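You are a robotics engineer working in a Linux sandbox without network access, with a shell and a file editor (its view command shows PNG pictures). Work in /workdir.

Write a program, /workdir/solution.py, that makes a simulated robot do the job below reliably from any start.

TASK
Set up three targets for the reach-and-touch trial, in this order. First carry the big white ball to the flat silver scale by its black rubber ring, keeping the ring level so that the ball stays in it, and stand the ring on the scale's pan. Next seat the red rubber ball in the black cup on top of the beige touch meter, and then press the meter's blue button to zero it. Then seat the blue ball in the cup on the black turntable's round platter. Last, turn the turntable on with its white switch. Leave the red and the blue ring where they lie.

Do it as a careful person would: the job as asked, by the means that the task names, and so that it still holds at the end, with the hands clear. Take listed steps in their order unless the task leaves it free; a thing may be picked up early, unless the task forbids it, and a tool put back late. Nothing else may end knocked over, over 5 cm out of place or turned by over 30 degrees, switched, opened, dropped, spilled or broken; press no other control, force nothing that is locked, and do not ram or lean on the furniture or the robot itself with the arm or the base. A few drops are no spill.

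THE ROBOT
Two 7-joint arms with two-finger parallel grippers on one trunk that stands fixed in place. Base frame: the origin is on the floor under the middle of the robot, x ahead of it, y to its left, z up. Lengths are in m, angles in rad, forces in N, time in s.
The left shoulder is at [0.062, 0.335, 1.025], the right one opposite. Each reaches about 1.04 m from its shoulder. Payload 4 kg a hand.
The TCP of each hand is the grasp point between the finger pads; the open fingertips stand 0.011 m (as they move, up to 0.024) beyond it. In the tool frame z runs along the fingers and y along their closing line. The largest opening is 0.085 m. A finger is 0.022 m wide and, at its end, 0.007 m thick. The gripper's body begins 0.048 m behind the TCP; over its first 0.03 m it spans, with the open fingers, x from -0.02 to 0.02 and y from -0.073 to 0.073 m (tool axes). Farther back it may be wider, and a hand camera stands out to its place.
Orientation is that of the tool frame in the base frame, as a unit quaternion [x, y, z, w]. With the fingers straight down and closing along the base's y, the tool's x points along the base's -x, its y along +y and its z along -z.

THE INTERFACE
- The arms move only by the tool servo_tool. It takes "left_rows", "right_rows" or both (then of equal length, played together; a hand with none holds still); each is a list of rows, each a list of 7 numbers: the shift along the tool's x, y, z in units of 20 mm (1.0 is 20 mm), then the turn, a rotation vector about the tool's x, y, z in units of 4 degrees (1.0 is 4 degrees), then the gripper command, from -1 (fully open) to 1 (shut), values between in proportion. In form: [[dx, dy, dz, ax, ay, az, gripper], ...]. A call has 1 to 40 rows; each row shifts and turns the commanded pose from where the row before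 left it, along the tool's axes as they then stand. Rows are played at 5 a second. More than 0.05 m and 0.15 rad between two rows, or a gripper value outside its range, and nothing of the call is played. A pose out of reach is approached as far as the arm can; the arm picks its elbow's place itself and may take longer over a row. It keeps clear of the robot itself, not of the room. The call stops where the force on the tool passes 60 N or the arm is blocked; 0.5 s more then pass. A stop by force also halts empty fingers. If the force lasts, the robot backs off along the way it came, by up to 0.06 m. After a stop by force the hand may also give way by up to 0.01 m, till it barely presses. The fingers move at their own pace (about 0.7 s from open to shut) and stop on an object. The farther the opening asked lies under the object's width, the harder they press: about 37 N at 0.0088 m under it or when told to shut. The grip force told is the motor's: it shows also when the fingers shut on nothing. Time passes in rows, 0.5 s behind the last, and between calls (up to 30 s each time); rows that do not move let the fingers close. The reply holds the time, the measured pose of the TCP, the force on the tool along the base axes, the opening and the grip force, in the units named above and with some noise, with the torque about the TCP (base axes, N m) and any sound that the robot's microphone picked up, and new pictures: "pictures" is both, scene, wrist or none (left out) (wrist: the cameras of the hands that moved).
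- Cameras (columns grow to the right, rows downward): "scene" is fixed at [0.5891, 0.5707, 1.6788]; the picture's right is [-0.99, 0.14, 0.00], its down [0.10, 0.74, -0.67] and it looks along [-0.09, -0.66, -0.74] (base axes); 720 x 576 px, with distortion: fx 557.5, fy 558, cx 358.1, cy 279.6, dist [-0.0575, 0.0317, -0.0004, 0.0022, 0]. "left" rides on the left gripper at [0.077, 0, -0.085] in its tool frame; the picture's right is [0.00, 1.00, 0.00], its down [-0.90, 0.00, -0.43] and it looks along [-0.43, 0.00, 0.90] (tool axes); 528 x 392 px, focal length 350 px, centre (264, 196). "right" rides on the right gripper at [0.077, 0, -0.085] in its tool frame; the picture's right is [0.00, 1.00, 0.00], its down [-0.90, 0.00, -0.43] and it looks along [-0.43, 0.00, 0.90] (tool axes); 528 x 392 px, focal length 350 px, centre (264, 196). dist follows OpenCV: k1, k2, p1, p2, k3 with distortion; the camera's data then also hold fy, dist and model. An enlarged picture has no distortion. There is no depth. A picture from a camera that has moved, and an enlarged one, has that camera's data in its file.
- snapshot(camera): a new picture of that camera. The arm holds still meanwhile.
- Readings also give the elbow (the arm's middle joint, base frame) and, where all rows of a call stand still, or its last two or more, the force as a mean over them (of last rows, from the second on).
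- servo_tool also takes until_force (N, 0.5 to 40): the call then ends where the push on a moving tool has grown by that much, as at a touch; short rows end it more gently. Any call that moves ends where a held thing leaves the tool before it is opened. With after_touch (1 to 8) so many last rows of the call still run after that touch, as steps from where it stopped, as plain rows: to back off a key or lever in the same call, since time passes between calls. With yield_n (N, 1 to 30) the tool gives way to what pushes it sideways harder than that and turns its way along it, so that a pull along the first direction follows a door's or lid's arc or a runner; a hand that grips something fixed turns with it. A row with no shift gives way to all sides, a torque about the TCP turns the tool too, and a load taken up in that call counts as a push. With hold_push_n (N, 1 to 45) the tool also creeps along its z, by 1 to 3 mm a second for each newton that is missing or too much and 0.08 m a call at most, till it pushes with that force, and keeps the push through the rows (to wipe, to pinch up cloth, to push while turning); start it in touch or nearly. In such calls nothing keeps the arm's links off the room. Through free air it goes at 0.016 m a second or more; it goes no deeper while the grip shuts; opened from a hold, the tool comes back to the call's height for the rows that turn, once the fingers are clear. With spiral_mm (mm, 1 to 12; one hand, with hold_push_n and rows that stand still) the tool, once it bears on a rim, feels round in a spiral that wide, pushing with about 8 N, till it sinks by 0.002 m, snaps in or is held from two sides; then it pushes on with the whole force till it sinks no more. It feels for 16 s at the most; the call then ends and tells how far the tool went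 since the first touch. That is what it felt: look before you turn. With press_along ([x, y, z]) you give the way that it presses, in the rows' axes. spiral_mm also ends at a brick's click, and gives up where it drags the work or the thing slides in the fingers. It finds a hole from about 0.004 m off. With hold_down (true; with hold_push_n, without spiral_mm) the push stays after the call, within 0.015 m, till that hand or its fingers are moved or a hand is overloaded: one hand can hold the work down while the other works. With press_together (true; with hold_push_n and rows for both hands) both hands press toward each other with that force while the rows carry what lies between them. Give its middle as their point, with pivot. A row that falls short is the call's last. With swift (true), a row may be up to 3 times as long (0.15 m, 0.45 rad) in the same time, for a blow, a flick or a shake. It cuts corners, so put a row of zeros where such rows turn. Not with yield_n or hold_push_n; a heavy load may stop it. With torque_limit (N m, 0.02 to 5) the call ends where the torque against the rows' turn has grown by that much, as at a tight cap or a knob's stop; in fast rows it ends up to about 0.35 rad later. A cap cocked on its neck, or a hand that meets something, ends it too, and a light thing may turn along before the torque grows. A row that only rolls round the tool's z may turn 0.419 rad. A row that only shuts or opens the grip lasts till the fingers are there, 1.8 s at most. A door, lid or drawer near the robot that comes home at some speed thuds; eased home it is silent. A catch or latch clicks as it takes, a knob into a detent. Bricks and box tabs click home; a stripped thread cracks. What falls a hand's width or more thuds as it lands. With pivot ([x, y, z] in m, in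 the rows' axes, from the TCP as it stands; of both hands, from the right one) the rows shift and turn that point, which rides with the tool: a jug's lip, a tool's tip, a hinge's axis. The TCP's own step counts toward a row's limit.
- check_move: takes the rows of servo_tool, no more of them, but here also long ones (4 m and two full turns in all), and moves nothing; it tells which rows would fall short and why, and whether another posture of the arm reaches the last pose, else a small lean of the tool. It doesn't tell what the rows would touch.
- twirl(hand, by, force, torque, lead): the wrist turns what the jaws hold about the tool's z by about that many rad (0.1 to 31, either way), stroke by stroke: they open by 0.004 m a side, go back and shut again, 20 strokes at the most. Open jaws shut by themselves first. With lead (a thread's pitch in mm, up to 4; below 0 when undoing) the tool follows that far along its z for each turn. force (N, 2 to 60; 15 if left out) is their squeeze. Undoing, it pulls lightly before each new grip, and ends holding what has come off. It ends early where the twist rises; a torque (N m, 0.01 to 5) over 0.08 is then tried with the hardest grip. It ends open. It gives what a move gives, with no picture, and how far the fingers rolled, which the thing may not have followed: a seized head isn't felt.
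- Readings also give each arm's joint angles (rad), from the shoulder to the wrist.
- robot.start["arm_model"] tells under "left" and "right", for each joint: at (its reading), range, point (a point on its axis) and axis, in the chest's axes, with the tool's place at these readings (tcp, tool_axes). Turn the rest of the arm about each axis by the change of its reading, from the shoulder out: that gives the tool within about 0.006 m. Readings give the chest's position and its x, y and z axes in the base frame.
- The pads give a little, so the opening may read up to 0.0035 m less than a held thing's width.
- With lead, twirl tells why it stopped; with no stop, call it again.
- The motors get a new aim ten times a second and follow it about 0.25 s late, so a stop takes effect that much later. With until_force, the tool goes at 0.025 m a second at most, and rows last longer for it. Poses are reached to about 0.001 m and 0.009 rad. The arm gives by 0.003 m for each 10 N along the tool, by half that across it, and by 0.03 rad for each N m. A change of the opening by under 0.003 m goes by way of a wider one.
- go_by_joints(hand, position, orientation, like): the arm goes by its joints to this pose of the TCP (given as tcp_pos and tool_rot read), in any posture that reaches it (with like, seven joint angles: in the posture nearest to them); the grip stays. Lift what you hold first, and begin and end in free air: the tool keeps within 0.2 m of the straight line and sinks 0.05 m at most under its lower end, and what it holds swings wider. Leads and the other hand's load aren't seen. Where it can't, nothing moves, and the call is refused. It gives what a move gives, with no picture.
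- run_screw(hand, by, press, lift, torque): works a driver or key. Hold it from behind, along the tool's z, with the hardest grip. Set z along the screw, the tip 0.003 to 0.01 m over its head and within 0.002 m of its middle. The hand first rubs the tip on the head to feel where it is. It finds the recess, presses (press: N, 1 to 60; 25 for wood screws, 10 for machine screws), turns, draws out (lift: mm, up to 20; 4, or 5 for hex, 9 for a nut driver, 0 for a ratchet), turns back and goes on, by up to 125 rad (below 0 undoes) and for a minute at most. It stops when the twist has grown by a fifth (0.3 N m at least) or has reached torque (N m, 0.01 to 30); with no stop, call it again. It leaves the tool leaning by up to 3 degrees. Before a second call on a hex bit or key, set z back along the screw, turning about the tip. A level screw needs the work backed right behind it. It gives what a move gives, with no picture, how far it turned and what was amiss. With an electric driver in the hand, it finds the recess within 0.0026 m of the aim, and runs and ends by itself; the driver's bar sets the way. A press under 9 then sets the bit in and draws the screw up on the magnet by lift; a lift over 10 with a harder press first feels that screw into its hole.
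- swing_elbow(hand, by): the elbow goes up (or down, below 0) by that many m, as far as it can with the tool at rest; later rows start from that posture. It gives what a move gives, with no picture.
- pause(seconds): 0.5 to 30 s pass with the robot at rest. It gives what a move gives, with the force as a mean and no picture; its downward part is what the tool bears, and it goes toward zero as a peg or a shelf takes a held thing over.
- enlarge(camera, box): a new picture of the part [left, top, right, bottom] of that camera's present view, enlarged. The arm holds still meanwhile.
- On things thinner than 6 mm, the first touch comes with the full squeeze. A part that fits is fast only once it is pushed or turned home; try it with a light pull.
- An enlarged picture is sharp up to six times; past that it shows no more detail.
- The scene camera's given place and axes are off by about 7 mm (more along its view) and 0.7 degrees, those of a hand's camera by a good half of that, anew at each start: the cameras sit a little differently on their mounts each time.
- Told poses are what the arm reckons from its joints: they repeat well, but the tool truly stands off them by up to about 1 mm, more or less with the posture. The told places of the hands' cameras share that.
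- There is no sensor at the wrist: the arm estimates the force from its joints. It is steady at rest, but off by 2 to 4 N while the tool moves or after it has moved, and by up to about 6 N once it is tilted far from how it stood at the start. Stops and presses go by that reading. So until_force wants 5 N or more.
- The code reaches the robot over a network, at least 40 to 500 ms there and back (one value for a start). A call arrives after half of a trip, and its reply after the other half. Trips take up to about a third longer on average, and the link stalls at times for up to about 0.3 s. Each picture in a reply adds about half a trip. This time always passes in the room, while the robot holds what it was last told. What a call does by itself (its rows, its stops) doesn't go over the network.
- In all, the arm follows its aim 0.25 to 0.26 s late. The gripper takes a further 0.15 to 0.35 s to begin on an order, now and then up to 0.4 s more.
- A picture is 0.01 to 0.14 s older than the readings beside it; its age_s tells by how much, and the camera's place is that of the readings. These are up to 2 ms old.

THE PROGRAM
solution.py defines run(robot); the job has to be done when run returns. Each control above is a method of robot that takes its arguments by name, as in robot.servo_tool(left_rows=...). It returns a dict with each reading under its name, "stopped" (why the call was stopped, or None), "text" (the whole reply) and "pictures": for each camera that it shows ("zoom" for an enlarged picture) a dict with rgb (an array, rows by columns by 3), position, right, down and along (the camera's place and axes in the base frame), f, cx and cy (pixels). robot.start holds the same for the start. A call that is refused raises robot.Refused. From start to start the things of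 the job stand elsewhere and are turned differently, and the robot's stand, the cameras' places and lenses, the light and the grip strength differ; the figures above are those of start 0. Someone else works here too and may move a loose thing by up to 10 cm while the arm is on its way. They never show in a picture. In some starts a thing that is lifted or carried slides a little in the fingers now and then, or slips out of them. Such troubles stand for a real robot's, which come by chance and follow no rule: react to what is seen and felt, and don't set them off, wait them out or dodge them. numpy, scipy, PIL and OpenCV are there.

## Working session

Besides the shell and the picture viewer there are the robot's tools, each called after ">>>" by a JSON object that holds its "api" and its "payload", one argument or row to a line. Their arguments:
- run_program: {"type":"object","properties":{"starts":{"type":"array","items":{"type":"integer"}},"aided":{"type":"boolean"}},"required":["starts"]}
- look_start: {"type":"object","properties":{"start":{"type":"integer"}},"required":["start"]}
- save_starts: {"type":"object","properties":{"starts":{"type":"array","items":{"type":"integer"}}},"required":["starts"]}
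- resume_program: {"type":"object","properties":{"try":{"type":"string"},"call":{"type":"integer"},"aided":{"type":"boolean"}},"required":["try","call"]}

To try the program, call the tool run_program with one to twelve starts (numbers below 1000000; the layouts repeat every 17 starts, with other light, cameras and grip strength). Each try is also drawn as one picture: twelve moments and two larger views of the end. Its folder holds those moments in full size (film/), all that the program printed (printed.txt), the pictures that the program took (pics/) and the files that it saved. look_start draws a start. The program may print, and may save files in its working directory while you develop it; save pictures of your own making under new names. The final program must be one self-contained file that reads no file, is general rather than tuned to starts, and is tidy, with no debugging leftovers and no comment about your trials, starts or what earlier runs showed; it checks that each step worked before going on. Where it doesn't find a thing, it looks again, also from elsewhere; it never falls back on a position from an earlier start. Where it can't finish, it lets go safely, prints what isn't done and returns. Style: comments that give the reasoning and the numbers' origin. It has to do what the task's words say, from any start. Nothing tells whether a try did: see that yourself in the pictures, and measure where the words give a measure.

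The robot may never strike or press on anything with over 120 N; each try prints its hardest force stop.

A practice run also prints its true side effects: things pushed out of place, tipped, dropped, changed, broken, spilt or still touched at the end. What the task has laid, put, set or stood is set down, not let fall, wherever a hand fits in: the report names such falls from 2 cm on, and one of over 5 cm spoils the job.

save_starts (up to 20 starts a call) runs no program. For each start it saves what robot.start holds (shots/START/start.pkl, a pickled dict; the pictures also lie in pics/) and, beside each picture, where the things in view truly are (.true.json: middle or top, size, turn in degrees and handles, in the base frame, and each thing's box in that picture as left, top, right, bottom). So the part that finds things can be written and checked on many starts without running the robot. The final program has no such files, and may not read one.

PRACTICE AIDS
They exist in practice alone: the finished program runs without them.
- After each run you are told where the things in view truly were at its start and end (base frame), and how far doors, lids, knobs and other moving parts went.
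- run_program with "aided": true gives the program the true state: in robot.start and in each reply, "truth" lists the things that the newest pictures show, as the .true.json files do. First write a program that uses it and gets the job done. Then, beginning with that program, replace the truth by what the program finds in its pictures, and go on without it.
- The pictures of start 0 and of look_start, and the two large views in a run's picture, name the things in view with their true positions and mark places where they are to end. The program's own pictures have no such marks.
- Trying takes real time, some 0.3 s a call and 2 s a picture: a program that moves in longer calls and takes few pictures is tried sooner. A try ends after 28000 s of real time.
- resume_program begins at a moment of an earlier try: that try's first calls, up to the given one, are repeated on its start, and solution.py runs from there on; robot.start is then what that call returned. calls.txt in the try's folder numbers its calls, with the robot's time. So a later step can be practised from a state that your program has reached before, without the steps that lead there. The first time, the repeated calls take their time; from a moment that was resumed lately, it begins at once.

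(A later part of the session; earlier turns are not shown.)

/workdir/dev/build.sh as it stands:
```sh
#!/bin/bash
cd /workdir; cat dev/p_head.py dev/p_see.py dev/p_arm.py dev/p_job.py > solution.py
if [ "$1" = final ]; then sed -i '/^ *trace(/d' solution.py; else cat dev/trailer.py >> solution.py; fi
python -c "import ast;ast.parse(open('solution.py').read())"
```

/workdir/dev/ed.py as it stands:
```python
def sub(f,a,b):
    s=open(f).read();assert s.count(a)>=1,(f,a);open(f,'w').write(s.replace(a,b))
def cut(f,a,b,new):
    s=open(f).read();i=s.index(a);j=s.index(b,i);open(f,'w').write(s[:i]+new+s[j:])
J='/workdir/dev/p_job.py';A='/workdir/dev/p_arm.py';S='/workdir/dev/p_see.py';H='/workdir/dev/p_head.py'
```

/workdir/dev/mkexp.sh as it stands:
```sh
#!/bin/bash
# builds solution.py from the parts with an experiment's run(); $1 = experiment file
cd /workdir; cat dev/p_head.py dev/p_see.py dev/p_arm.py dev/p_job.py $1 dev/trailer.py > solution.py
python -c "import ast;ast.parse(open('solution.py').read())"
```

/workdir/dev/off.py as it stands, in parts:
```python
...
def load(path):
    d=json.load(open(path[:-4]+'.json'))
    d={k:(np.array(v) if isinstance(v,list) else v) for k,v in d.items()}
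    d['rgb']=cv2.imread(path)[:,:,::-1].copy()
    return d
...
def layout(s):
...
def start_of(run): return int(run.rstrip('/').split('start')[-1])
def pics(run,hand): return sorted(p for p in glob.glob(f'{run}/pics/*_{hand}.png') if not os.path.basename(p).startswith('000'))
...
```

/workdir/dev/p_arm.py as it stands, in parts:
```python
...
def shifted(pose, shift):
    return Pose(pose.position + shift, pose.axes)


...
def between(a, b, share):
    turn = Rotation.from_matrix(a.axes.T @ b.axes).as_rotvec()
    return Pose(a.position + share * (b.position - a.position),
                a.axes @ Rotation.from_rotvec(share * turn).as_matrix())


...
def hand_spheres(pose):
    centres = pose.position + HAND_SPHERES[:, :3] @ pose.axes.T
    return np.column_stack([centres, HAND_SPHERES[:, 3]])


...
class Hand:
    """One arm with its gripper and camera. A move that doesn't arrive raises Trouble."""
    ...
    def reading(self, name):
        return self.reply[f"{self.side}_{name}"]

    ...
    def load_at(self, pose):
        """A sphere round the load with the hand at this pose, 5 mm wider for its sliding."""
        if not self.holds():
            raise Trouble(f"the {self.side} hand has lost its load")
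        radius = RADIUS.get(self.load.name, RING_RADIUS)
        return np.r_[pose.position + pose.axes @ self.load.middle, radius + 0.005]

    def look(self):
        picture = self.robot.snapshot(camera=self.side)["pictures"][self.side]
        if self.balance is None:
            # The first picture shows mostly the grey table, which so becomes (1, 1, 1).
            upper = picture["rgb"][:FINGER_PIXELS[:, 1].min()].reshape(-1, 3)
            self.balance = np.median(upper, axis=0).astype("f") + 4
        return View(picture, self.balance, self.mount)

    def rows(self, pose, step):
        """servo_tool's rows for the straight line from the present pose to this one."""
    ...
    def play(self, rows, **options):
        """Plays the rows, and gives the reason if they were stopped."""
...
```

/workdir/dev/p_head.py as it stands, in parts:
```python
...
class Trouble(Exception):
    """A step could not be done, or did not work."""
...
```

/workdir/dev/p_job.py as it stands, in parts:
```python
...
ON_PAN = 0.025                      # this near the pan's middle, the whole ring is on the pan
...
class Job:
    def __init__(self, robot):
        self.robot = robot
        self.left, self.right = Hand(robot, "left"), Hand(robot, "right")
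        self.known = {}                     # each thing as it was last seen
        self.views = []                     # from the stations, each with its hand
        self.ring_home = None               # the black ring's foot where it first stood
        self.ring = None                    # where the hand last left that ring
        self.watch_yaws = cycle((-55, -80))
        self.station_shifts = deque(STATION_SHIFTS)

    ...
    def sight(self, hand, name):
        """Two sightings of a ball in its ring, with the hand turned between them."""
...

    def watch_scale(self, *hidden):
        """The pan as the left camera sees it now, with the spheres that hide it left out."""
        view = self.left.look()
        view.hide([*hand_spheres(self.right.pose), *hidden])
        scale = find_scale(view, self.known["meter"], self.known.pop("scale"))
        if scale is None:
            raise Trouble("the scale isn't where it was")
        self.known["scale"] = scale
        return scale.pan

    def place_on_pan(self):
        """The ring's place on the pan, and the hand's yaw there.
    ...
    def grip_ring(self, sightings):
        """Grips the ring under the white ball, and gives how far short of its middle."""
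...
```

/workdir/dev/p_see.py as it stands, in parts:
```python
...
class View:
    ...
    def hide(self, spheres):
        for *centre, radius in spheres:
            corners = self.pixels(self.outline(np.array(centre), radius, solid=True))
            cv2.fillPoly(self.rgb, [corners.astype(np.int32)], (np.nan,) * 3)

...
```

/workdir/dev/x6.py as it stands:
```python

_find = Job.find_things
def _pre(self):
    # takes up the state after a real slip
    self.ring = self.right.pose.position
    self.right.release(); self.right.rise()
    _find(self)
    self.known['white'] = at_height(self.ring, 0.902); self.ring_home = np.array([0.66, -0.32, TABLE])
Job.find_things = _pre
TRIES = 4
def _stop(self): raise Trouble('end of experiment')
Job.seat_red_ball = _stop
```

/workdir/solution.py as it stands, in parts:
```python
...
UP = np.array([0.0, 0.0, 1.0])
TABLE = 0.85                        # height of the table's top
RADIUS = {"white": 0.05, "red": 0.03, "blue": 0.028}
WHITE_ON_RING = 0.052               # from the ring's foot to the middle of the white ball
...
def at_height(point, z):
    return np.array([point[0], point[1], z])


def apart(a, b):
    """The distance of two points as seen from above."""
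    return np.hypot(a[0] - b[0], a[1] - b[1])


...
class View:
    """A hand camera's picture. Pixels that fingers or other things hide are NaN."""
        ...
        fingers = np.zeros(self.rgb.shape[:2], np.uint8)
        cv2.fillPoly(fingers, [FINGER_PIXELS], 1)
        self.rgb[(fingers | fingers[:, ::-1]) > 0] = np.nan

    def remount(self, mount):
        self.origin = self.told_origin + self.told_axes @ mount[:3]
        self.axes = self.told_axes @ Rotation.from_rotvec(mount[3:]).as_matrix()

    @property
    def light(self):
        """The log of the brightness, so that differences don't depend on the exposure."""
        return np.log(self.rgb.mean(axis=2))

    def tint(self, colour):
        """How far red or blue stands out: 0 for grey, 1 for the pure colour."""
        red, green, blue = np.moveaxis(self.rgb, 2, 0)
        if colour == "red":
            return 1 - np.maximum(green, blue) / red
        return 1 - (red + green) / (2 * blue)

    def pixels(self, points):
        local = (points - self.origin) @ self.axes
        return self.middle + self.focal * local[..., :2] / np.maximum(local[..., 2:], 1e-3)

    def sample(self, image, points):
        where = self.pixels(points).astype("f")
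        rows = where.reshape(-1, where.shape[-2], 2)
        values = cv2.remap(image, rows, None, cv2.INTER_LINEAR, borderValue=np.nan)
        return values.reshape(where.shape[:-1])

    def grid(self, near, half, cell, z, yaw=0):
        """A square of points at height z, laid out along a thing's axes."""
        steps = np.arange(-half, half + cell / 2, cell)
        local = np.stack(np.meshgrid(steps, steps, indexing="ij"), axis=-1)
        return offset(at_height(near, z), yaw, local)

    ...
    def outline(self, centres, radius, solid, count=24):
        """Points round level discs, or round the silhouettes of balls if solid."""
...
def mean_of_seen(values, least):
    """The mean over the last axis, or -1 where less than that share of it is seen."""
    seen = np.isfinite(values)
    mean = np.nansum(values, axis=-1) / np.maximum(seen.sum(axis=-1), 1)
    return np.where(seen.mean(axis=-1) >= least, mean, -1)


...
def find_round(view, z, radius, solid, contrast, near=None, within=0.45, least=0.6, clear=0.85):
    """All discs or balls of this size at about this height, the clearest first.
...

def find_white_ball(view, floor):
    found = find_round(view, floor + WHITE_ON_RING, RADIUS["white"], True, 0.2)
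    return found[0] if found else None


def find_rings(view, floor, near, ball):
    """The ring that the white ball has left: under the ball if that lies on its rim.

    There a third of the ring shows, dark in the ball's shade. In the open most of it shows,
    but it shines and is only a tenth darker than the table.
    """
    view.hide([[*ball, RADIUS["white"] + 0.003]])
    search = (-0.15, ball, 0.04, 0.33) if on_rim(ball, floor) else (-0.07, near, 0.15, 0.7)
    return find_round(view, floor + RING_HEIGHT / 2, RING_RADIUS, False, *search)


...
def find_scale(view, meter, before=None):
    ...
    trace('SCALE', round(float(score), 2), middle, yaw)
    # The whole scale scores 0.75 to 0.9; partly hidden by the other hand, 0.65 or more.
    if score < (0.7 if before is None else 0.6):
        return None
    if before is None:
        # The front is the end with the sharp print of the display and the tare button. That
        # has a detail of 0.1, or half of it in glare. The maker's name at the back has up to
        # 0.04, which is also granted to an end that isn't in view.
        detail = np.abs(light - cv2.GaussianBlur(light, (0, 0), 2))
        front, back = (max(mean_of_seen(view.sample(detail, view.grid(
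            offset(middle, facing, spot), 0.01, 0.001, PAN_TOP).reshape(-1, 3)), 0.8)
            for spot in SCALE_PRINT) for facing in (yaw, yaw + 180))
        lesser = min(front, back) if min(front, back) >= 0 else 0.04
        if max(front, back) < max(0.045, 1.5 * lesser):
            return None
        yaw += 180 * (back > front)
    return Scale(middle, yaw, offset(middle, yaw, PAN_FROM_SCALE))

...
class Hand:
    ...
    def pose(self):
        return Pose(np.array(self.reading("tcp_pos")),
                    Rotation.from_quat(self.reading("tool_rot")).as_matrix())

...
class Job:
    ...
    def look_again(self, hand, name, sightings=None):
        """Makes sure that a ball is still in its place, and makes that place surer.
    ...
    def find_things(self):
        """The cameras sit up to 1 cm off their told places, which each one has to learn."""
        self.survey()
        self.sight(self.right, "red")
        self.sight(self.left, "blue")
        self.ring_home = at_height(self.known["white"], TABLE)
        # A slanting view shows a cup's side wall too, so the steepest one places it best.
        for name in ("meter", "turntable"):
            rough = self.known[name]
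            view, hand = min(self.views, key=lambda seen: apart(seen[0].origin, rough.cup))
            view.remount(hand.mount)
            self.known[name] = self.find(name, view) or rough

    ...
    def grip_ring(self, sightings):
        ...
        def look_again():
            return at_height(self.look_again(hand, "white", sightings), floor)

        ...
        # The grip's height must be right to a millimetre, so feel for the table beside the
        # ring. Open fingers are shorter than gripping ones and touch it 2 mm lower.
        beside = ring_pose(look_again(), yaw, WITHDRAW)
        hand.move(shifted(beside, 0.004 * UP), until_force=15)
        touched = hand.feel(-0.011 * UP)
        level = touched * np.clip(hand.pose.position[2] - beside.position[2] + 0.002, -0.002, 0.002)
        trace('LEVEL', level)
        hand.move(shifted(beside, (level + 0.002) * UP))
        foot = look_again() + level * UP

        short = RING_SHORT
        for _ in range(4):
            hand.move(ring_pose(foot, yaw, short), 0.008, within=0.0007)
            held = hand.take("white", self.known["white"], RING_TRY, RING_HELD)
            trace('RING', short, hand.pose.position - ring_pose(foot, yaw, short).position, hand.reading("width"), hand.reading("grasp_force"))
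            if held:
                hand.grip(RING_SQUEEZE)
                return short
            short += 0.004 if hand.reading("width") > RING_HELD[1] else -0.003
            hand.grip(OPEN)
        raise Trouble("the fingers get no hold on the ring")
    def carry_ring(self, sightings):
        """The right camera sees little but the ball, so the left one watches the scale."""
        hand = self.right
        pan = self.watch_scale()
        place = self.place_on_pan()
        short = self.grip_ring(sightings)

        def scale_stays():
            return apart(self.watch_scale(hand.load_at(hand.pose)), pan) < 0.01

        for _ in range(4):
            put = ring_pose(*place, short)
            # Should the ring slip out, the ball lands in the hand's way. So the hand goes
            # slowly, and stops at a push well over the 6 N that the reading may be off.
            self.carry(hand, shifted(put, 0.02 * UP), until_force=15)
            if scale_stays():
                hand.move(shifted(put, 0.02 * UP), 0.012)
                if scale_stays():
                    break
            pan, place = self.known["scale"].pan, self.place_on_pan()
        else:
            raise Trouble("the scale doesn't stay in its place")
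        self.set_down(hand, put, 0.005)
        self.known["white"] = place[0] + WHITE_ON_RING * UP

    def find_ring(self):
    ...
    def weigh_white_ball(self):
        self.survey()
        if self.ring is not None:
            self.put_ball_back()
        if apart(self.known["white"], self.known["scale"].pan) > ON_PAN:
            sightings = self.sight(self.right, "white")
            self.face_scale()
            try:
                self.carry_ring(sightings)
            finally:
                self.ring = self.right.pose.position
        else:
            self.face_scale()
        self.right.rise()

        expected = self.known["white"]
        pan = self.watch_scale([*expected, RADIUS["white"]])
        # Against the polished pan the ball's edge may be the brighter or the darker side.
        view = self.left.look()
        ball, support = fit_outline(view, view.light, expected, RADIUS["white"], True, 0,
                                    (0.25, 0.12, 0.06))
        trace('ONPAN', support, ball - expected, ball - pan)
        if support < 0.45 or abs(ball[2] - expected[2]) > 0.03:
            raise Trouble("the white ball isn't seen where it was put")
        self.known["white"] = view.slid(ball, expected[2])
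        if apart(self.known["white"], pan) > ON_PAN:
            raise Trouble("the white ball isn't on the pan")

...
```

View /workdir/runs/033_start138/film.png

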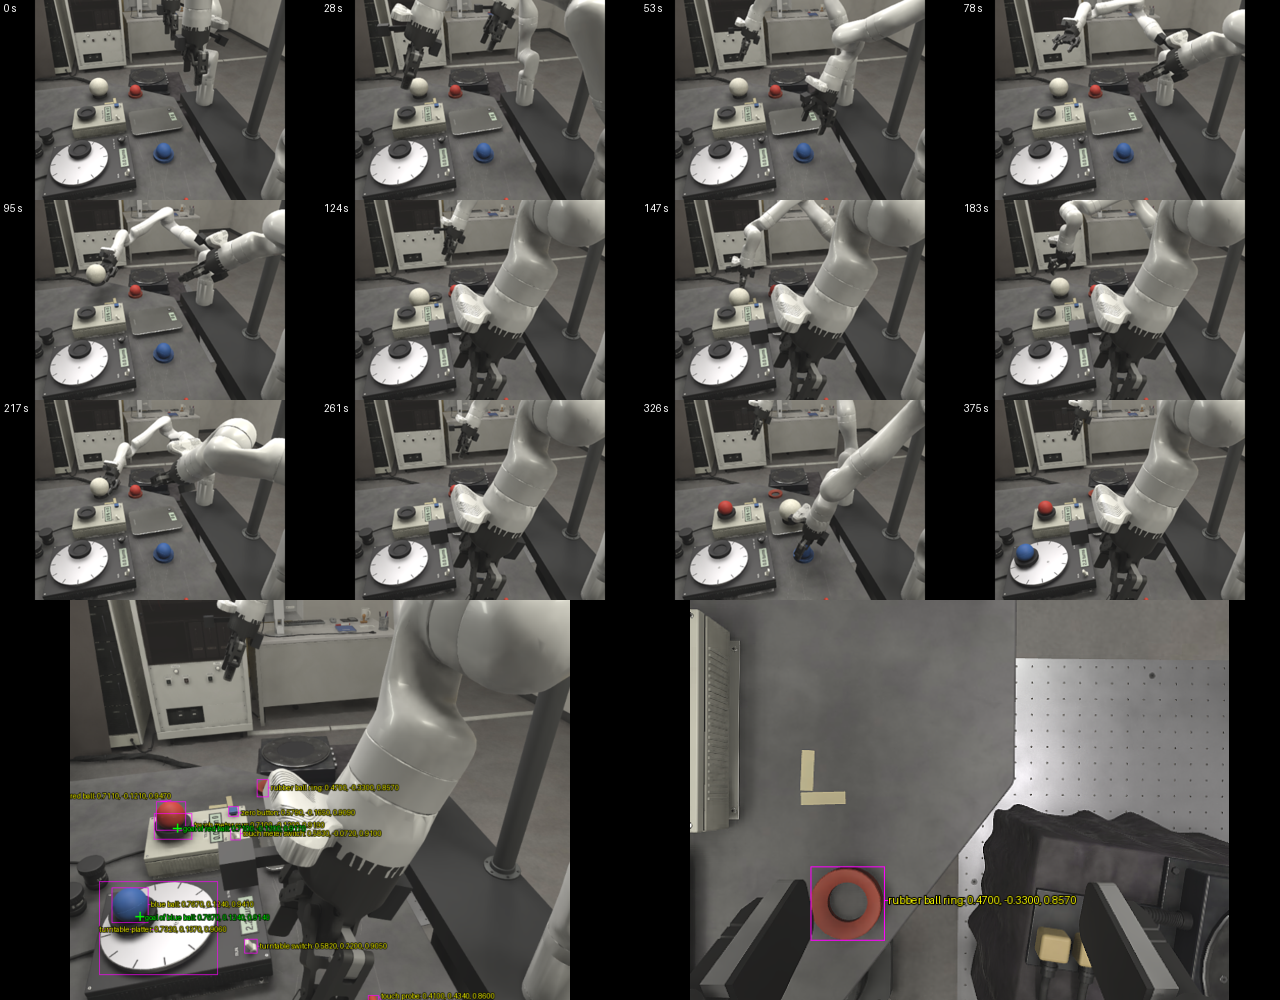

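```bash
cd /workdir; sed 's/ q\[.*//' runs/033_start145/log.txt | sed -n '/^Done: find/,$p' | grep -E "go_by|^[A-Z]|snapshot" | cut -c1-75 | head -75 | paste - - | column -t -s$'\t'
```

```text
bash: column: command not found
```

```bash
cd /workdir; sed 's/ q\[.*//; s/ w0\..*//' runs/033_start145/log.txt | sed -n '/^Done: find/,$p' | grep -E "go_by|^[A-Z]|snapshot" | cut -c1-70 | head -80 | paste - -
```

```text
Done: find the things	  18 go_by r t51.3 p[0.6665, 0.3676, 1.0898]
  20 snapshot right	  22 go_by r t59.3 p[0.7037, 0.3234, 1.0903]
  24 snapshot right	  26 go_by r t67.7 p[0.5496, -0.4502, 1.1497]
  28 go_by l t73.5 p[0.7067, 0.4198, 1.2197]	  29 snapshot left
  30 go_by l t77.6 p[0.4263, 0.4497, 1.2203]	  31 snapshot left
  32 go_by l t82.3 p[0.6467, 0.1492, 1.2195]	  33 snapshot left
  34 go_by l t86.0 p[0.3763, 0.1796, 1.2202]	  35 snapshot left
  36 go_by l t89.7 p[0.55, 0.4502, 1.149]	  37 go_by r t94.4 p[0.5268, -0.0002, 1.2204]
  38 snapshot right	  39 go_by r t98.4 p[0.6224, -0.2751, 1.09]
  41 snapshot right	  43 snapshot right
CAL [ 0.6587 -0.2692  0.9019] [ 0.0013 -0.0025 -0.0039  0.0021  0.0005	  44 go_by l t108.9 p[0.3289, 0.2059, 1.1561]
  45 snapshot left	SCALE 0.91 [0.4244 0.0549 0.868 ] 0
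ROOM 0.009722222222222222 [0.4424 0.0351 0.8847] 90.0 1	ROOM 0.0 [ 0.6473 -0.2855  0.8667] 54.99999999999999 1
  47 go_by r t125.4 p[0.6166, -0.3302, 1.09]	  48 snapshot right
CAL [ 0.6584 -0.2691  0.902 ] [ 0.0014 -0.0023 -0.0042  0.0016  0.0002	  50 snapshot right
CAL [ 0.6585 -0.2693  0.9019] [ 0.0015 -0.0029 -0.0044 -0.0001  0.0006	LEVEL -0.0009070107468123218
  54 snapshot right	CAL [ 0.6585 -0.2694  0.9019] [ 0.0015 -0.0033 -0.0047 -0.0014  0.0009
RING 0.006 [0.0002 0.0006 0.    ] 0.0748 10.2	CARRY z 0.9497070107468124
  62 snapshot left	SCALE 0.75 [0.4225 0.057  0.868 ] -2
  64 snapshot left	SCALE 0.76 [0.4225 0.057  0.868 ] -2
DOWN True [ 0.0001 -0.0003 -0.0012]	  70 snapshot left
SCALE 0.83 [0.4245 0.055  0.868 ] 0	  71 snapshot left
ONPAN 0.7777777777777778 [0.0005 0.005  0.0114] [0.0004 0.0049 0.0634]	Done: stand the white ball's ring on the scale
  72 go_by l t184.4 p[0.5499, 0.45, 1.1501]	  73 go_by r t188.8 p[0.4351, -0.237, 1.0903]
  75 snapshot right	ROOM 0.004166666666666667 [ 0.4657 -0.2312  0.89  ] 29.336570739170277
  77 go_by r t195.8 p[0.4466, -0.2418, 1.0902]	  78 snapshot right
  80 snapshot right	PICK red [ 0.4691 -0.2287  0.88  ] [ 0.0004 -0.0006  0.0107] 0.0595 16
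CARRY z 0.9910124949262687	  85 snapshot right
CUP [ 0.7071 -0.0233  0.925 ] [ 0.7089 -0.0192  0.925 ] [-0.0008 -0.00	DOWN True [ 0.0011 -0.0005 -0.0008]
  92 snapshot right	SEATED [ 0.0009 -0.0009  0.    ]
Done: seat the red ball on the meter	  94 go_by r t230.0 p[0.5484, -0.0824, 1.0899]
  96 snapshot right	BUTTON [ 0.5782 -0.0674  0.913 ] [array([ 0.5779, -0.0649,  0.913 ])]
PRESS True [ 0.0004 -0.0001 -0.0058]	Done: zero the meter
  104 go_by r t250.1 p[0.5495, -0.4506, 1.1502]	  105 go_by l t252.7 p[0.3976, 0.2401, 1.0899]
  107 snapshot left	ROOM 0.016666666666666666 [0.4305 0.2342 0.888 ] -75.68806315254136 1
  109 go_by l t262.1 p[0.4251, 0.255, 1.0901]	  110 snapshot left
  112 snapshot left	PICK blue [0.4311 0.23   0.878 ] [-0.0005  0.0003  0.0105] 0.0558 16.4
CARRY z 0.9861059513332489	  117 snapshot left
CUP [0.7275 0.1977 0.922 ] [0.7277 0.1948 0.922 ] [0.001  0.001  0.008	DOWN True [0.0006 0.     0.0005]
  124 snapshot left	SEATED [ 0.0036 -0.0006  0.    ]
```

```bash
cd /workdir; cat > dev/t22.py <<'E'
import sys; sys.path.insert(0,'/workdir'); sys.path.insert(0,'/workdir/dev')
import solution as s, off, numpy as np, cv2
from solution import *
s.trace=lambda *a:None
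p=off.pics('runs/033_start145','left')[0]; pic=off.load(p)
bal=np.median(pic['rgb'][:238].reshape(-1,3),axis=0).astype('f')+4
v=View(pic,bal,np.zeros(6))
f=find_round(v,TABLE+WHITE_ON_RING,0.05,True,0.2); print(p,f)
im=pic['rgb'][:,:,::-1].copy()
for c in f:
    for q in v.pixels(v.outline(c,0.05,True)): cv2.circle(im,tuple(int(x) for x in q),1,(0,0,255),-1)
cv2.imwrite('/tmp/a.png',cv2.resize(im,None,fx=2,fy=2))
E
python dev/t22.py
```

```text
runs/033_start145/pics/003_left.png [array([0.7412, 0.4532, 0.8836])]
```

View /tmp/a.png

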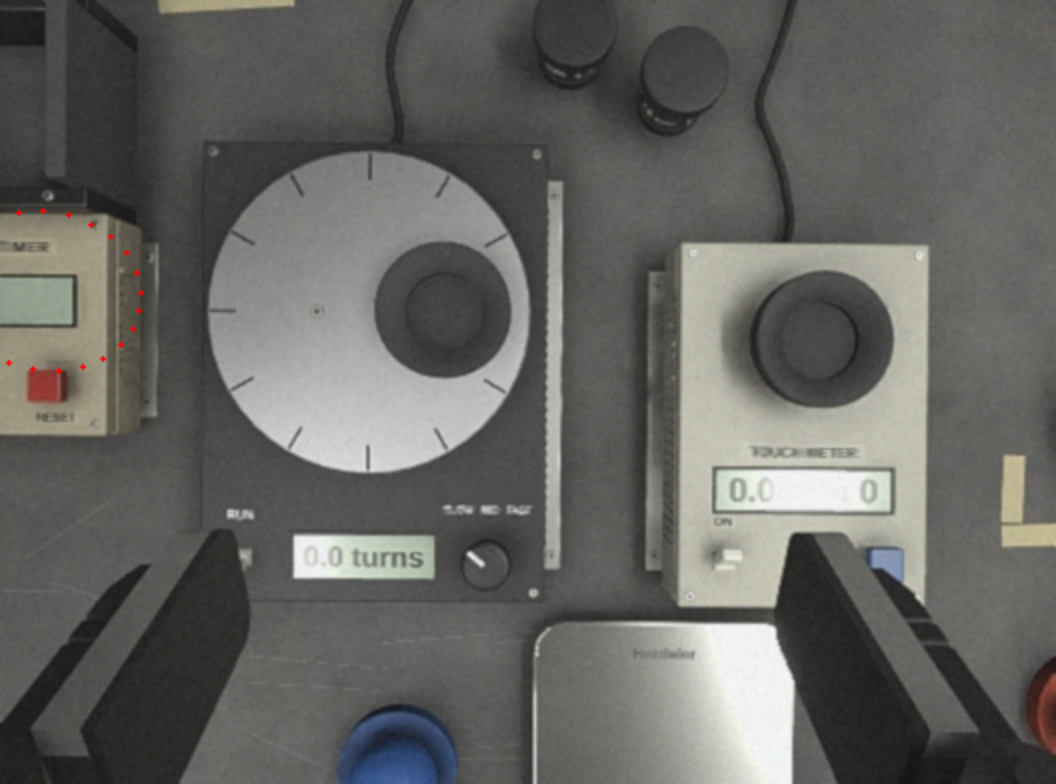

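```bash
cd /workdir; cat > dev/t23.py <<'E'
import sys,glob; sys.path.insert(0,'/workdir'); sys.path.insert(0,'/workdir/dev')
import solution as s, off, numpy as np, cv2
from solution import *
from multiprocessing import Pool
s.trace=lambda *a:None
def one(run):
    L=off.layout(off.start_of(run)); out=[]
    for hand in ('left','right'):
        P=off.pics(run,hand)
        if not P: continue
        bal=np.median(off.load(P[0])['rgb'][:238].reshape(-1,3),axis=0).astype('f')+4
        for p in P[:11]:
            v=View(off.load(p),bal,np.zeros(6)); light=v.light
            for c in find_round(v,TABLE+WHITE_ON_RING,0.05,True,0.2):
                detail=np.abs(light-cv2.GaussianBlur(light,(0,0),2))
                pts=np.vstack([v.outline(c,r,True) for r in (0.01,0.02,0.03,0.037)])
                d=v.sample(detail,pts); lv=v.sample(light,pts)
                true=min(apart(c,L['white']),apart(c,L['pan']))<0.04
                out.append((true,float(mean_of_seen(d,0.3)),float(np.nanmean(lv)),p,c))
    return out
runs=sorted(glob.glob('runs/033_*')+glob.glob('runs/026_*')+glob.glob('runs/020_*')+glob.glob('runs/016_*'))
with Pool(8) as P: R=sum(P.map(one,runs),[])
T=[r for r in R if r[0]]; F=[r for r in R if not r[0]]
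print(len(T),np.percentile([r[1] for r in T],[0,5,50,95,99,100]),np.percentile([r[2] for r in T],[0,5,50,95,100]))
for r in sorted(T,key=lambda r:-r[1])[:4]: print(r)
print('false',len(F))
for r in F[:25]: print(round(r[1],4),round(r[2],2),r[3],r[4])
E
nproc; time python dev/t23.py
```

```text
2
359 [-1.      0.0015  0.0036  0.0072  0.0084  0.0104] [0.2846 0.438  0.6676 0.7895 0.8965]
(np.True_, 0.010384302763711838, 0.3831251263618469, 'runs/026_start133/pics/034_left.png', array([ 0.663 , -0.2764,  0.9007]))
(np.True_, 0.009126317997773489, 0.519062876701355, 'runs/016_start123/pics/033_left.png', array([ 0.7067, -0.33  ,  0.8965]))
(np.True_, 0.008958892124455149, 0.5236285328865051, 'runs/016_start119/pics/030_left.png', array([ 0.761 , -0.3228,  0.9008]))
(np.True_, 0.008517362738168367, 0.46631211042404175, 'runs/033_start135/pics/032_left.png', array([ 0.7222, -0.2788,  0.8928]))
false 32
0.0034 0.79 runs/016_start115/pics/055_left.png [ 0.4366 -0.07    0.9041]
0.0133 0.81 runs/016_start115/pics/057_left.png [ 0.4825 -0.3684  0.8962]
0.0173 0.77 runs/016_start121/pics/055_left.png [ 0.4833 -0.4036  0.9197]
0.0162 0.8 runs/016_start122/pics/069_left.png [ 0.4843 -0.3306  0.8922]
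0.0309 0.67 runs/016_start124/pics/072_left.png [ 0.4868 -0.2539  0.896 ]
0.0036 0.55 runs/020_start200/pics/061_right.png [ 0.7078 -0.1673  0.9014]
0.0039 0.54 runs/020_start200/pics/065_right.png [ 0.7078 -0.1671  0.9015]
0.0151 0.72 runs/020_start201/pics/070_left.png [ 0.4145 -0.4069  0.9029]
0.0041 0.7 runs/020_start202/pics/052_left.png [ 0.474  -0.1604  0.9086]
0.0168 0.85 runs/020_start206/pics/054_left.png [ 0.466  -0.4167  0.9023]
0.017 0.81 runs/020_start207/pics/070_left.png [ 0.4855 -0.3345  0.8921]
0.0369 -0.27 runs/020_start207/pics/020_right.png [ 0.5651 -0.5003  0.8732]
0.0043 0.79 runs/020_start211/pics/052_left.png [ 0.5099 -0.1721  0.9156]
0.0041 0.87 runs/026_start126/pics/054_left.png [ 0.5206 -0.164   0.9043]
0.011 0.75 runs/026_start128/pics/053_left.png [ 0.4768 -0.2851  0.9113]
0.0027 0.71 runs/026_start129/pics/050_left.png [ 0.5667 -0.1427  0.916 ]
0.0141 0.71 runs/026_start130/pics/055_left.png [ 0.4794 -0.2609  0.9079]
0.0211 0.77 runs/026_start132/pics/057_left.png [ 0.4681 -0.3515  0.9054]
0.0049 0.76 runs/026_start133/pics/054_left.png [ 0.4672 -0.0948  0.9215]
0.0175 0.72 runs/026_start208/pics/087_left.png [ 0.3945 -0.4615  0.9026]
0.0049 0.65 runs/026_start210/pics/052_left.png [ 0.5836 -0.0271  0.9047]
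0.0068 0.65 runs/033_start135/pics/055_left.png [ 0.5146 -0.1252  0.9064]
0.0046 0.62 runs/033_start136/pics/053_left.png [ 0.5624 -0.1428  0.9097]
0.0055 0.72 runs/033_start138/pics/062_right.png [ 0.6546 -0.2607  0.9082]
0.0062 0.69 runs/033_start138/pics/066_right.png [ 0.6545 -0.26    0.9082]
real	1m47.727s
user	2m56.751s
sys	0m27.090s
```

```bash
cd /workdir; cat >> dev/t22.py <<'E'
light=v.light; detail=np.abs(light-cv2.GaussianBlur(light,(0,0),2))
for c in f: print(mean_of_seen(v.sample(detail,np.vstack([v.outline(c,r,True) for r in (0.01,0.02,0.03,0.037)])),0.3), mean_of_seen(v.sample(detail,np.vstack([v.outline(c,r,True) for r in (0.01,0.02,0.03)])),0.3))
E
python dev/t22.py
```

```text
runs/033_start145/pics/003_left.png [array([0.7412, 0.4532, 0.8836])]
0.05063226611115212 0.05395044999964097
```

```bash
cd /workdir; cat > /tmp/e.py <<'E'
exec(open('dev/ed.py').read())
sub(S,'''    def tint(self, colour):''','''    @property
    def detail(self):
        """How far each pixel stands out from those round it, as print does."""
        light = self.light
        return np.abs(light - cv2.GaussianBlur(light, (0, 0), 2))

    def tint(self, colour):''')
cut(S,'def find_white_ball(view, floor):','def find_rings(','''def find_white_ball(view, floor):
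    """The bright ball that is smooth: grain makes a detail of up to 0.01, print one of 0.05."""
    for ball in find_round(view, floor + WHITE_ON_RING, RADIUS["white"], True, 0.2):
        face = np.vstack([view.outline(ball, radius, True) for radius in (0.01, 0.02, 0.03)])
        if mean_of_seen(view.sample(view.detail, face), 0.3) < 0.02:
            return ball
    return None


''')
sub(S,'''        detail = np.abs(light - cv2.GaussianBlur(light, (0, 0), 2))
        front, back = (max(mean_of_seen(view.sample(detail, view.grid(''','''        front, back = (max(mean_of_seen(view.sample(view.detail, view.grid(''')
sub(J,'''        self.ring_home = at_height(self.known["white"], TABLE)
        # A slanting''','''        # A slanting''')
sub(J,'''        foot = look_again() + level * UP

''','''        foot = look_again() + level * UP
        if self.ring_home is None:
            self.ring_home = foot

''')
sub(J,'''        self.known["white"] = place[0] + WHITE_ON_RING * UP
''','''        self.ring, self.known["white"] = place[0], place[0] + WHITE_ON_RING * UP
''')
sub(J,'''            try:
                self.carry_ring(sightings)
            finally:
                self.ring = self.right.pose.position
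''','''            try:
                self.carry_ring(sightings)
            finally:
                if self.right.load is not None:
                    self.ring = self.right.pose.position
''')
sub('dev/x6.py',"; self.ring_home = np.array([0.66, -0.32, TABLE])","; self.ring_home = off_home")
E
python /tmp/e.py; dev/build.sh final; awk 'length>100' solution.py; python -m pyflakes solution.py 2>&1 | head; wc -l solution.py; sed -n '/def grip_ring/,/small balls/p' solution.py
```

```text
python3.13: No module named pyflakes
1305 solution.py
    def grip_ring(self, sightings):
        """Grips the ring under the white ball, and gives how far short of its middle."""
        hand = self.right
        device, floor = self.floor_under(self.known["white"])

        def look_again():
            return at_height(self.look_again(hand, "white", sightings), floor)

        # Near the yaw that it will have on the pan, the hand has little to turn on the way.
        foot = at_height(self.known["white"], floor)
        yaw = self.roomiest(hand, [(abs(yaw - 55) / 3600, ring_pose(foot, yaw), yaw)
                                   for yaw in range(-45, 116, 5)], self.blocks("white", device))[2]
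        hand.travel(hand.overhead(ring_pose(foot, yaw, 0.06)))
        hand.move(shifted(ring_pose(look_again(), yaw, 0.06), 0.07 * UP), 0.025)
        # The grip's height must be right to a millimetre, so feel for the table beside the
        # ring. Open fingers are shorter than gripping ones and touch it 2 mm lower.
        beside = ring_pose(look_again(), yaw, WITHDRAW)
        hand.move(shifted(beside, 0.004 * UP), until_force=15)
        touched = hand.feel(-0.011 * UP)
        level = touched * np.clip(hand.pose.position[2] - beside.position[2] + 0.002, -0.002, 0.002)
        hand.move(shifted(beside, (level + 0.002) * UP))
        foot = look_again() + level * UP
        if self.ring_home is None:
            self.ring_home = foot

        short = RING_SHORT
        for _ in range(4):
            hand.move(ring_pose(foot, yaw, short), 0.008, within=0.0007)
            held = hand.take("white", self.known["white"], RING_TRY, RING_HELD)
            if held:
                hand.grip(RING_SQUEEZE)
                return short
            short += 0.004 if hand.reading("width") > RING_HELD[1] else -0.003
            hand.grip(OPEN)
        raise Trouble("the fingers get no hold on the ring")

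    def carry_ring(self, sightings):
        """The right camera sees little but the ball, so the left one watches the scale."""
        hand = self.right
        pan = self.watch_scale()
        place = self.place_on_pan()
        short = self.grip_ring(sightings)

        def scale_stays():
            return apart(self.watch_scale(hand.load_at(hand.pose)), pan) < 0.01

        for _ in range(4):
            put = ring_pose(*place, short)
            # Should the ring slip out, the ball lands in the hand's way. So the hand goes
            # slowly, and stops at a push well over the 6 N that the reading may be off.
            self.carry(hand, shifted(put, 0.02 * UP), until_force=15)
            if scale_stays():
                hand.move(shifted(put, 0.02 * UP), 0.012)
                if scale_stays():
                    break
            pan, place = self.known["scale"].pan, self.place_on_pan()
        else:
            raise Trouble("the scale doesn't stay in its place")
        self.set_down(hand, put, 0.005)
        self.ring, self.known["white"] = place[0], place[0] + WHITE_ON_RING * UP

    def find_ring(self):
        """Places the ring that the white ball has left; False if the ball hides it wholly."""
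        hand, ball, floor = self.right, self.known["white"], self.floor_under(self.ring)[1]
        # The camera peers past the ball, first from the side where the ring was left.
        for turn in (0, 120, -120):
            spot = at_height(self.ring, floor) + 0.04 * heading(bearing(self.ring - ball) + turn)
            view = hand.look_at(spot, 0.32)
            rings = [ring for ring in find_rings(view, floor, self.ring, ball)
                     if all(apart(ring, self.known[name]) > 0.04 for name in ("red", "blue"))]
            if rings:
                floor = self.floor_under(rings[0])[1]
                self.ring = at_height(view.slid(rings[0], floor + RING_HEIGHT / 2), floor)
                return True
        if on_rim(ball, floor):
            raise Trouble("the ring under the white ball can't be made out")
        return False

    def take_ring_home(self):
        """Grips the empty ring's wall from above, with one finger in its hollow."""
        hand, foot = self.right, self.ring
        # The wall is 14 mm thick. The fingertips slant: their low corners stay 2 mm over its
        # foot, and what meets the wall lies 6 mm behind their middle.
        tips = [Pose(offset(foot + 0.0055 * UP, yaw, [0.006, side * (RING_RADIUS - 0.007)]),
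                     tool_axes(yaw, 72))
                for yaw in hand.yaw_to(foot) + np.array([0, -30, 30, -60, 60]) for side in (-1, 1)]
        pose = self.roomiest(hand, [(0, backed(tip, fingertip(0.014))) for tip in tips],
                             self.blocks(self.floor_under(foot)[0]))[1]
        hand.travel(backed(pose, WITHDRAW))
        hand.grip(0.05)
        hand.move(pose, until_force=15)
        held = hand.take("ring", foot, 0.004, (0.007, 0.022))
        if not held:
            raise Trouble("the fingers get no hold on the empty ring")
        put = self.pose_to_put(hand, self.ring_home)
        try:
            self.carry(hand, shifted(put, 0.02 * UP))
            self.set_down(hand, put, 0.005)
        finally:
            self.ring = hand.pose.position
        if not self.find_ring():
            raise Trouble("the empty ring isn't seen where it was put")

    def put_ball_back(self):
        """After a slip the white ball may lie beside its ring or on its rim: puts it back in."""
        hand = self.right
        self.left.park()
        self.look_closely(hand, "white")
        if not self.find_ring():
            return
        # Where the ring has fallen, the fingers may get no room beside it for the next grip.
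        ball, places = self.known["white"], (self.ring_home, self.known["scale"].pan)
        if (min(apart(self.ring, place) for place in places) > ON_PAN
                and apart(ball, self.ring) > 0.06 and apart(ball, self.ring_home) > 0.1):
            self.take_ring_home()
        self.pick_ball(hand, "white")
        # Feeling for the seat would wedge the ball, so the hand stops 4 mm over it.
        seat = self.ring + WHITE_ON_RING * UP
        put = self.pose_to_put(hand, seat + 0.004 * UP)
        self.carry(hand, shifted(put, 0.025 * UP))
        hand.move(put, until_force=10)
        hand.release()
        self.known["white"] = seat
        self.look_again(hand, "white")

    def weigh_white_ball(self):
        self.survey()
        if self.ring is not None:
            self.put_ball_back()
        if apart(self.known["white"], self.known["scale"].pan) > ON_PAN:
            sightings = self.sight(self.right, "white")
            self.face_scale()
            try:
                self.carry_ring(sightings)
            finally:
                if self.right.load is not None:
                    self.ring = self.right.pose.position
        else:
            self.face_scale()
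        self.right.rise()

        expected = self.known["white"]
        pan = self.watch_scale([*expected, RADIUS["white"]])
        # Against the polished pan the ball's edge may be the brighter or the darker side.
        view = self.left.look()
        ball, support = fit_outline(view, view.light, expected, RADIUS["white"], True, 0,
                                    (0.25, 0.12, 0.06))
        if support < 0.45 or abs(ball[2] - expected[2]) > 0.03:
            raise Trouble("the white ball isn't seen where it was put")
        self.known["white"] = view.slid(ball, expected[2])
        if apart(self.known["white"], pan) > ON_PAN:
            raise Trouble("the white ball isn't on the pan")

    # ------------------------------------------------------------------------ small balls
```

```bash
cd /workdir; cat > /tmp/e.py <<'E'
exec(open('dev/ed.py').read())
sub(J,'''        self.ring = None                    # where the hand last left that ring
''','''        self.ring = None                    # where the hand last left that ring
        self.ring_set_down = False          # whether that was on the pan, and on purpose
''')
sub(J,'''        pan = self.watch_scale()
        place = self.place_on_pan()
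        short = self.grip_ring(sightings)
''','''        pan = self.watch_scale([*self.known["white"], RADIUS["white"]])
        place = self.place_on_pan()
        short = self.grip_ring(sightings)
''')
sub(J,'''        if apart(self.known["white"], self.known["scale"].pan) > ON_PAN:
            sightings = self.sight(self.right, "white")
''','''        if not self.ring_set_down or apart(self.known["white"], self.known["scale"].pan) > ON_PAN:
            sightings = self.sight(self.right, "white")
''')
sub(J,'''                if self.right.load is not None:
                    self.ring = self.right.pose.position
''','''                if self.right.load is not None:
                    self.ring, self.ring_set_down = self.right.pose.position, False
''')
sub(J,'''        self.ring, self.known["white"] = place[0], place[0] + WHITE_ON_RING * UP
''','''        self.ring, self.ring_set_down = place[0], True
        self.known["white"] = self.ring + WHITE_ON_RING * UP
''')
sub(J,'''    def watch_scale(self, *hidden):
        """The pan as the left camera sees it now, with the spheres that hide it left out."""
        view = self.left.look()
        view.hide([*hand_spheres(self.right.pose), *hidden])
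''','''    def watch_scale(self):
        """The pan as the left camera sees it now, with the white ball and its hand left out."""
        hand, view = self.right, self.left.look()
        ball = hand.load_at(hand.pose) if hand.load else [*self.known["white"], RADIUS["white"]]
        view.hide([*hand_spheres(hand.pose), ball])
''')
sub(J,'''        pan = self.watch_scale([*self.known["white"], RADIUS["white"]])
''','''        pan = self.watch_scale()
''')
sub(J,'''        expected = self.known["white"]
        pan = self.watch_scale([*expected, RADIUS["white"]])
''','''        expected, pan = self.known["white"], self.watch_scale()
''')
sub(J,'''
        def scale_stays():
            return apart(self.watch_scale(hand.load_at(hand.pose)), pan) < 0.01

''','')
sub(J,'''            if scale_stays():
                hand.move(shifted(put, 0.02 * UP), 0.012)
                if scale_stays():
''','''            if apart(self.watch_scale(), pan) < 0.01:
                hand.move(shifted(put, 0.02 * UP), 0.012)
                if apart(self.watch_scale(), pan) < 0.01:
''')
E
python /tmp/e.py; cat > dev/x9.py <<'E'

# practice only: lets each load go once on its way, to exercise the recovery
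_carry, _move = Job.carry, Hand.move
DROPPED = set()
def carry(self, hand, goal, **options):
    name = hand.load.name
    if name in DROPPED or name == 'ring': return _carry(self, hand, goal, **options)
    DROPPED.add(name)
    rng = np.random.default_rng(int(abs(self.robot.start['left_tcp_pos'][0]) * 1e4) + len(DROPPED))
    share = rng.uniform(0.3, 1.0) if name == 'white' else rng.uniform(0.1, 0.8)
    def move(pose, step=0.03, **o):
        if apart(pose.position, hand.pose.position) < 0.02: return _move(hand, pose, step, **o)
        _move(hand, between(hand.pose, pose, share), step, **o)
        hand.opening = hand.reading('width') + 0.002
        print('EXPDROP', name, round(share, 2), hand.pose.position)
        hand.play(hand.rows(between(hand.pose, pose, 0.05), 0.003), **o)
        hand.reply = self.robot.pause(seconds=1)
        raise Trouble('practice drop')
    hand.move = move
    try: _carry(self, hand, goal, **options)
    finally: del hand.move
Job.carry = carry
E
dev/mkexp.sh dev/x9.py; cat > dev/brief.sh <<'E'
#!/bin/bash
# the gist of a run's logs
for d in /workdir/runs/$1_*; do echo "== $(basename $d)"; grep -E "^(EXPDROP|Trying|Not done|Done: (stand|seat|switch)|The |WALL|RINGS|Traceback)|truth" $d/log.txt | grep -vE "truth" | sed 's/Trying to [^:]*:/T:/; s/; the commanded.*//; s/array//g' | cut -c1-130; done
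E
chmod +x dev/brief.sh
```

```text
(no output)
```

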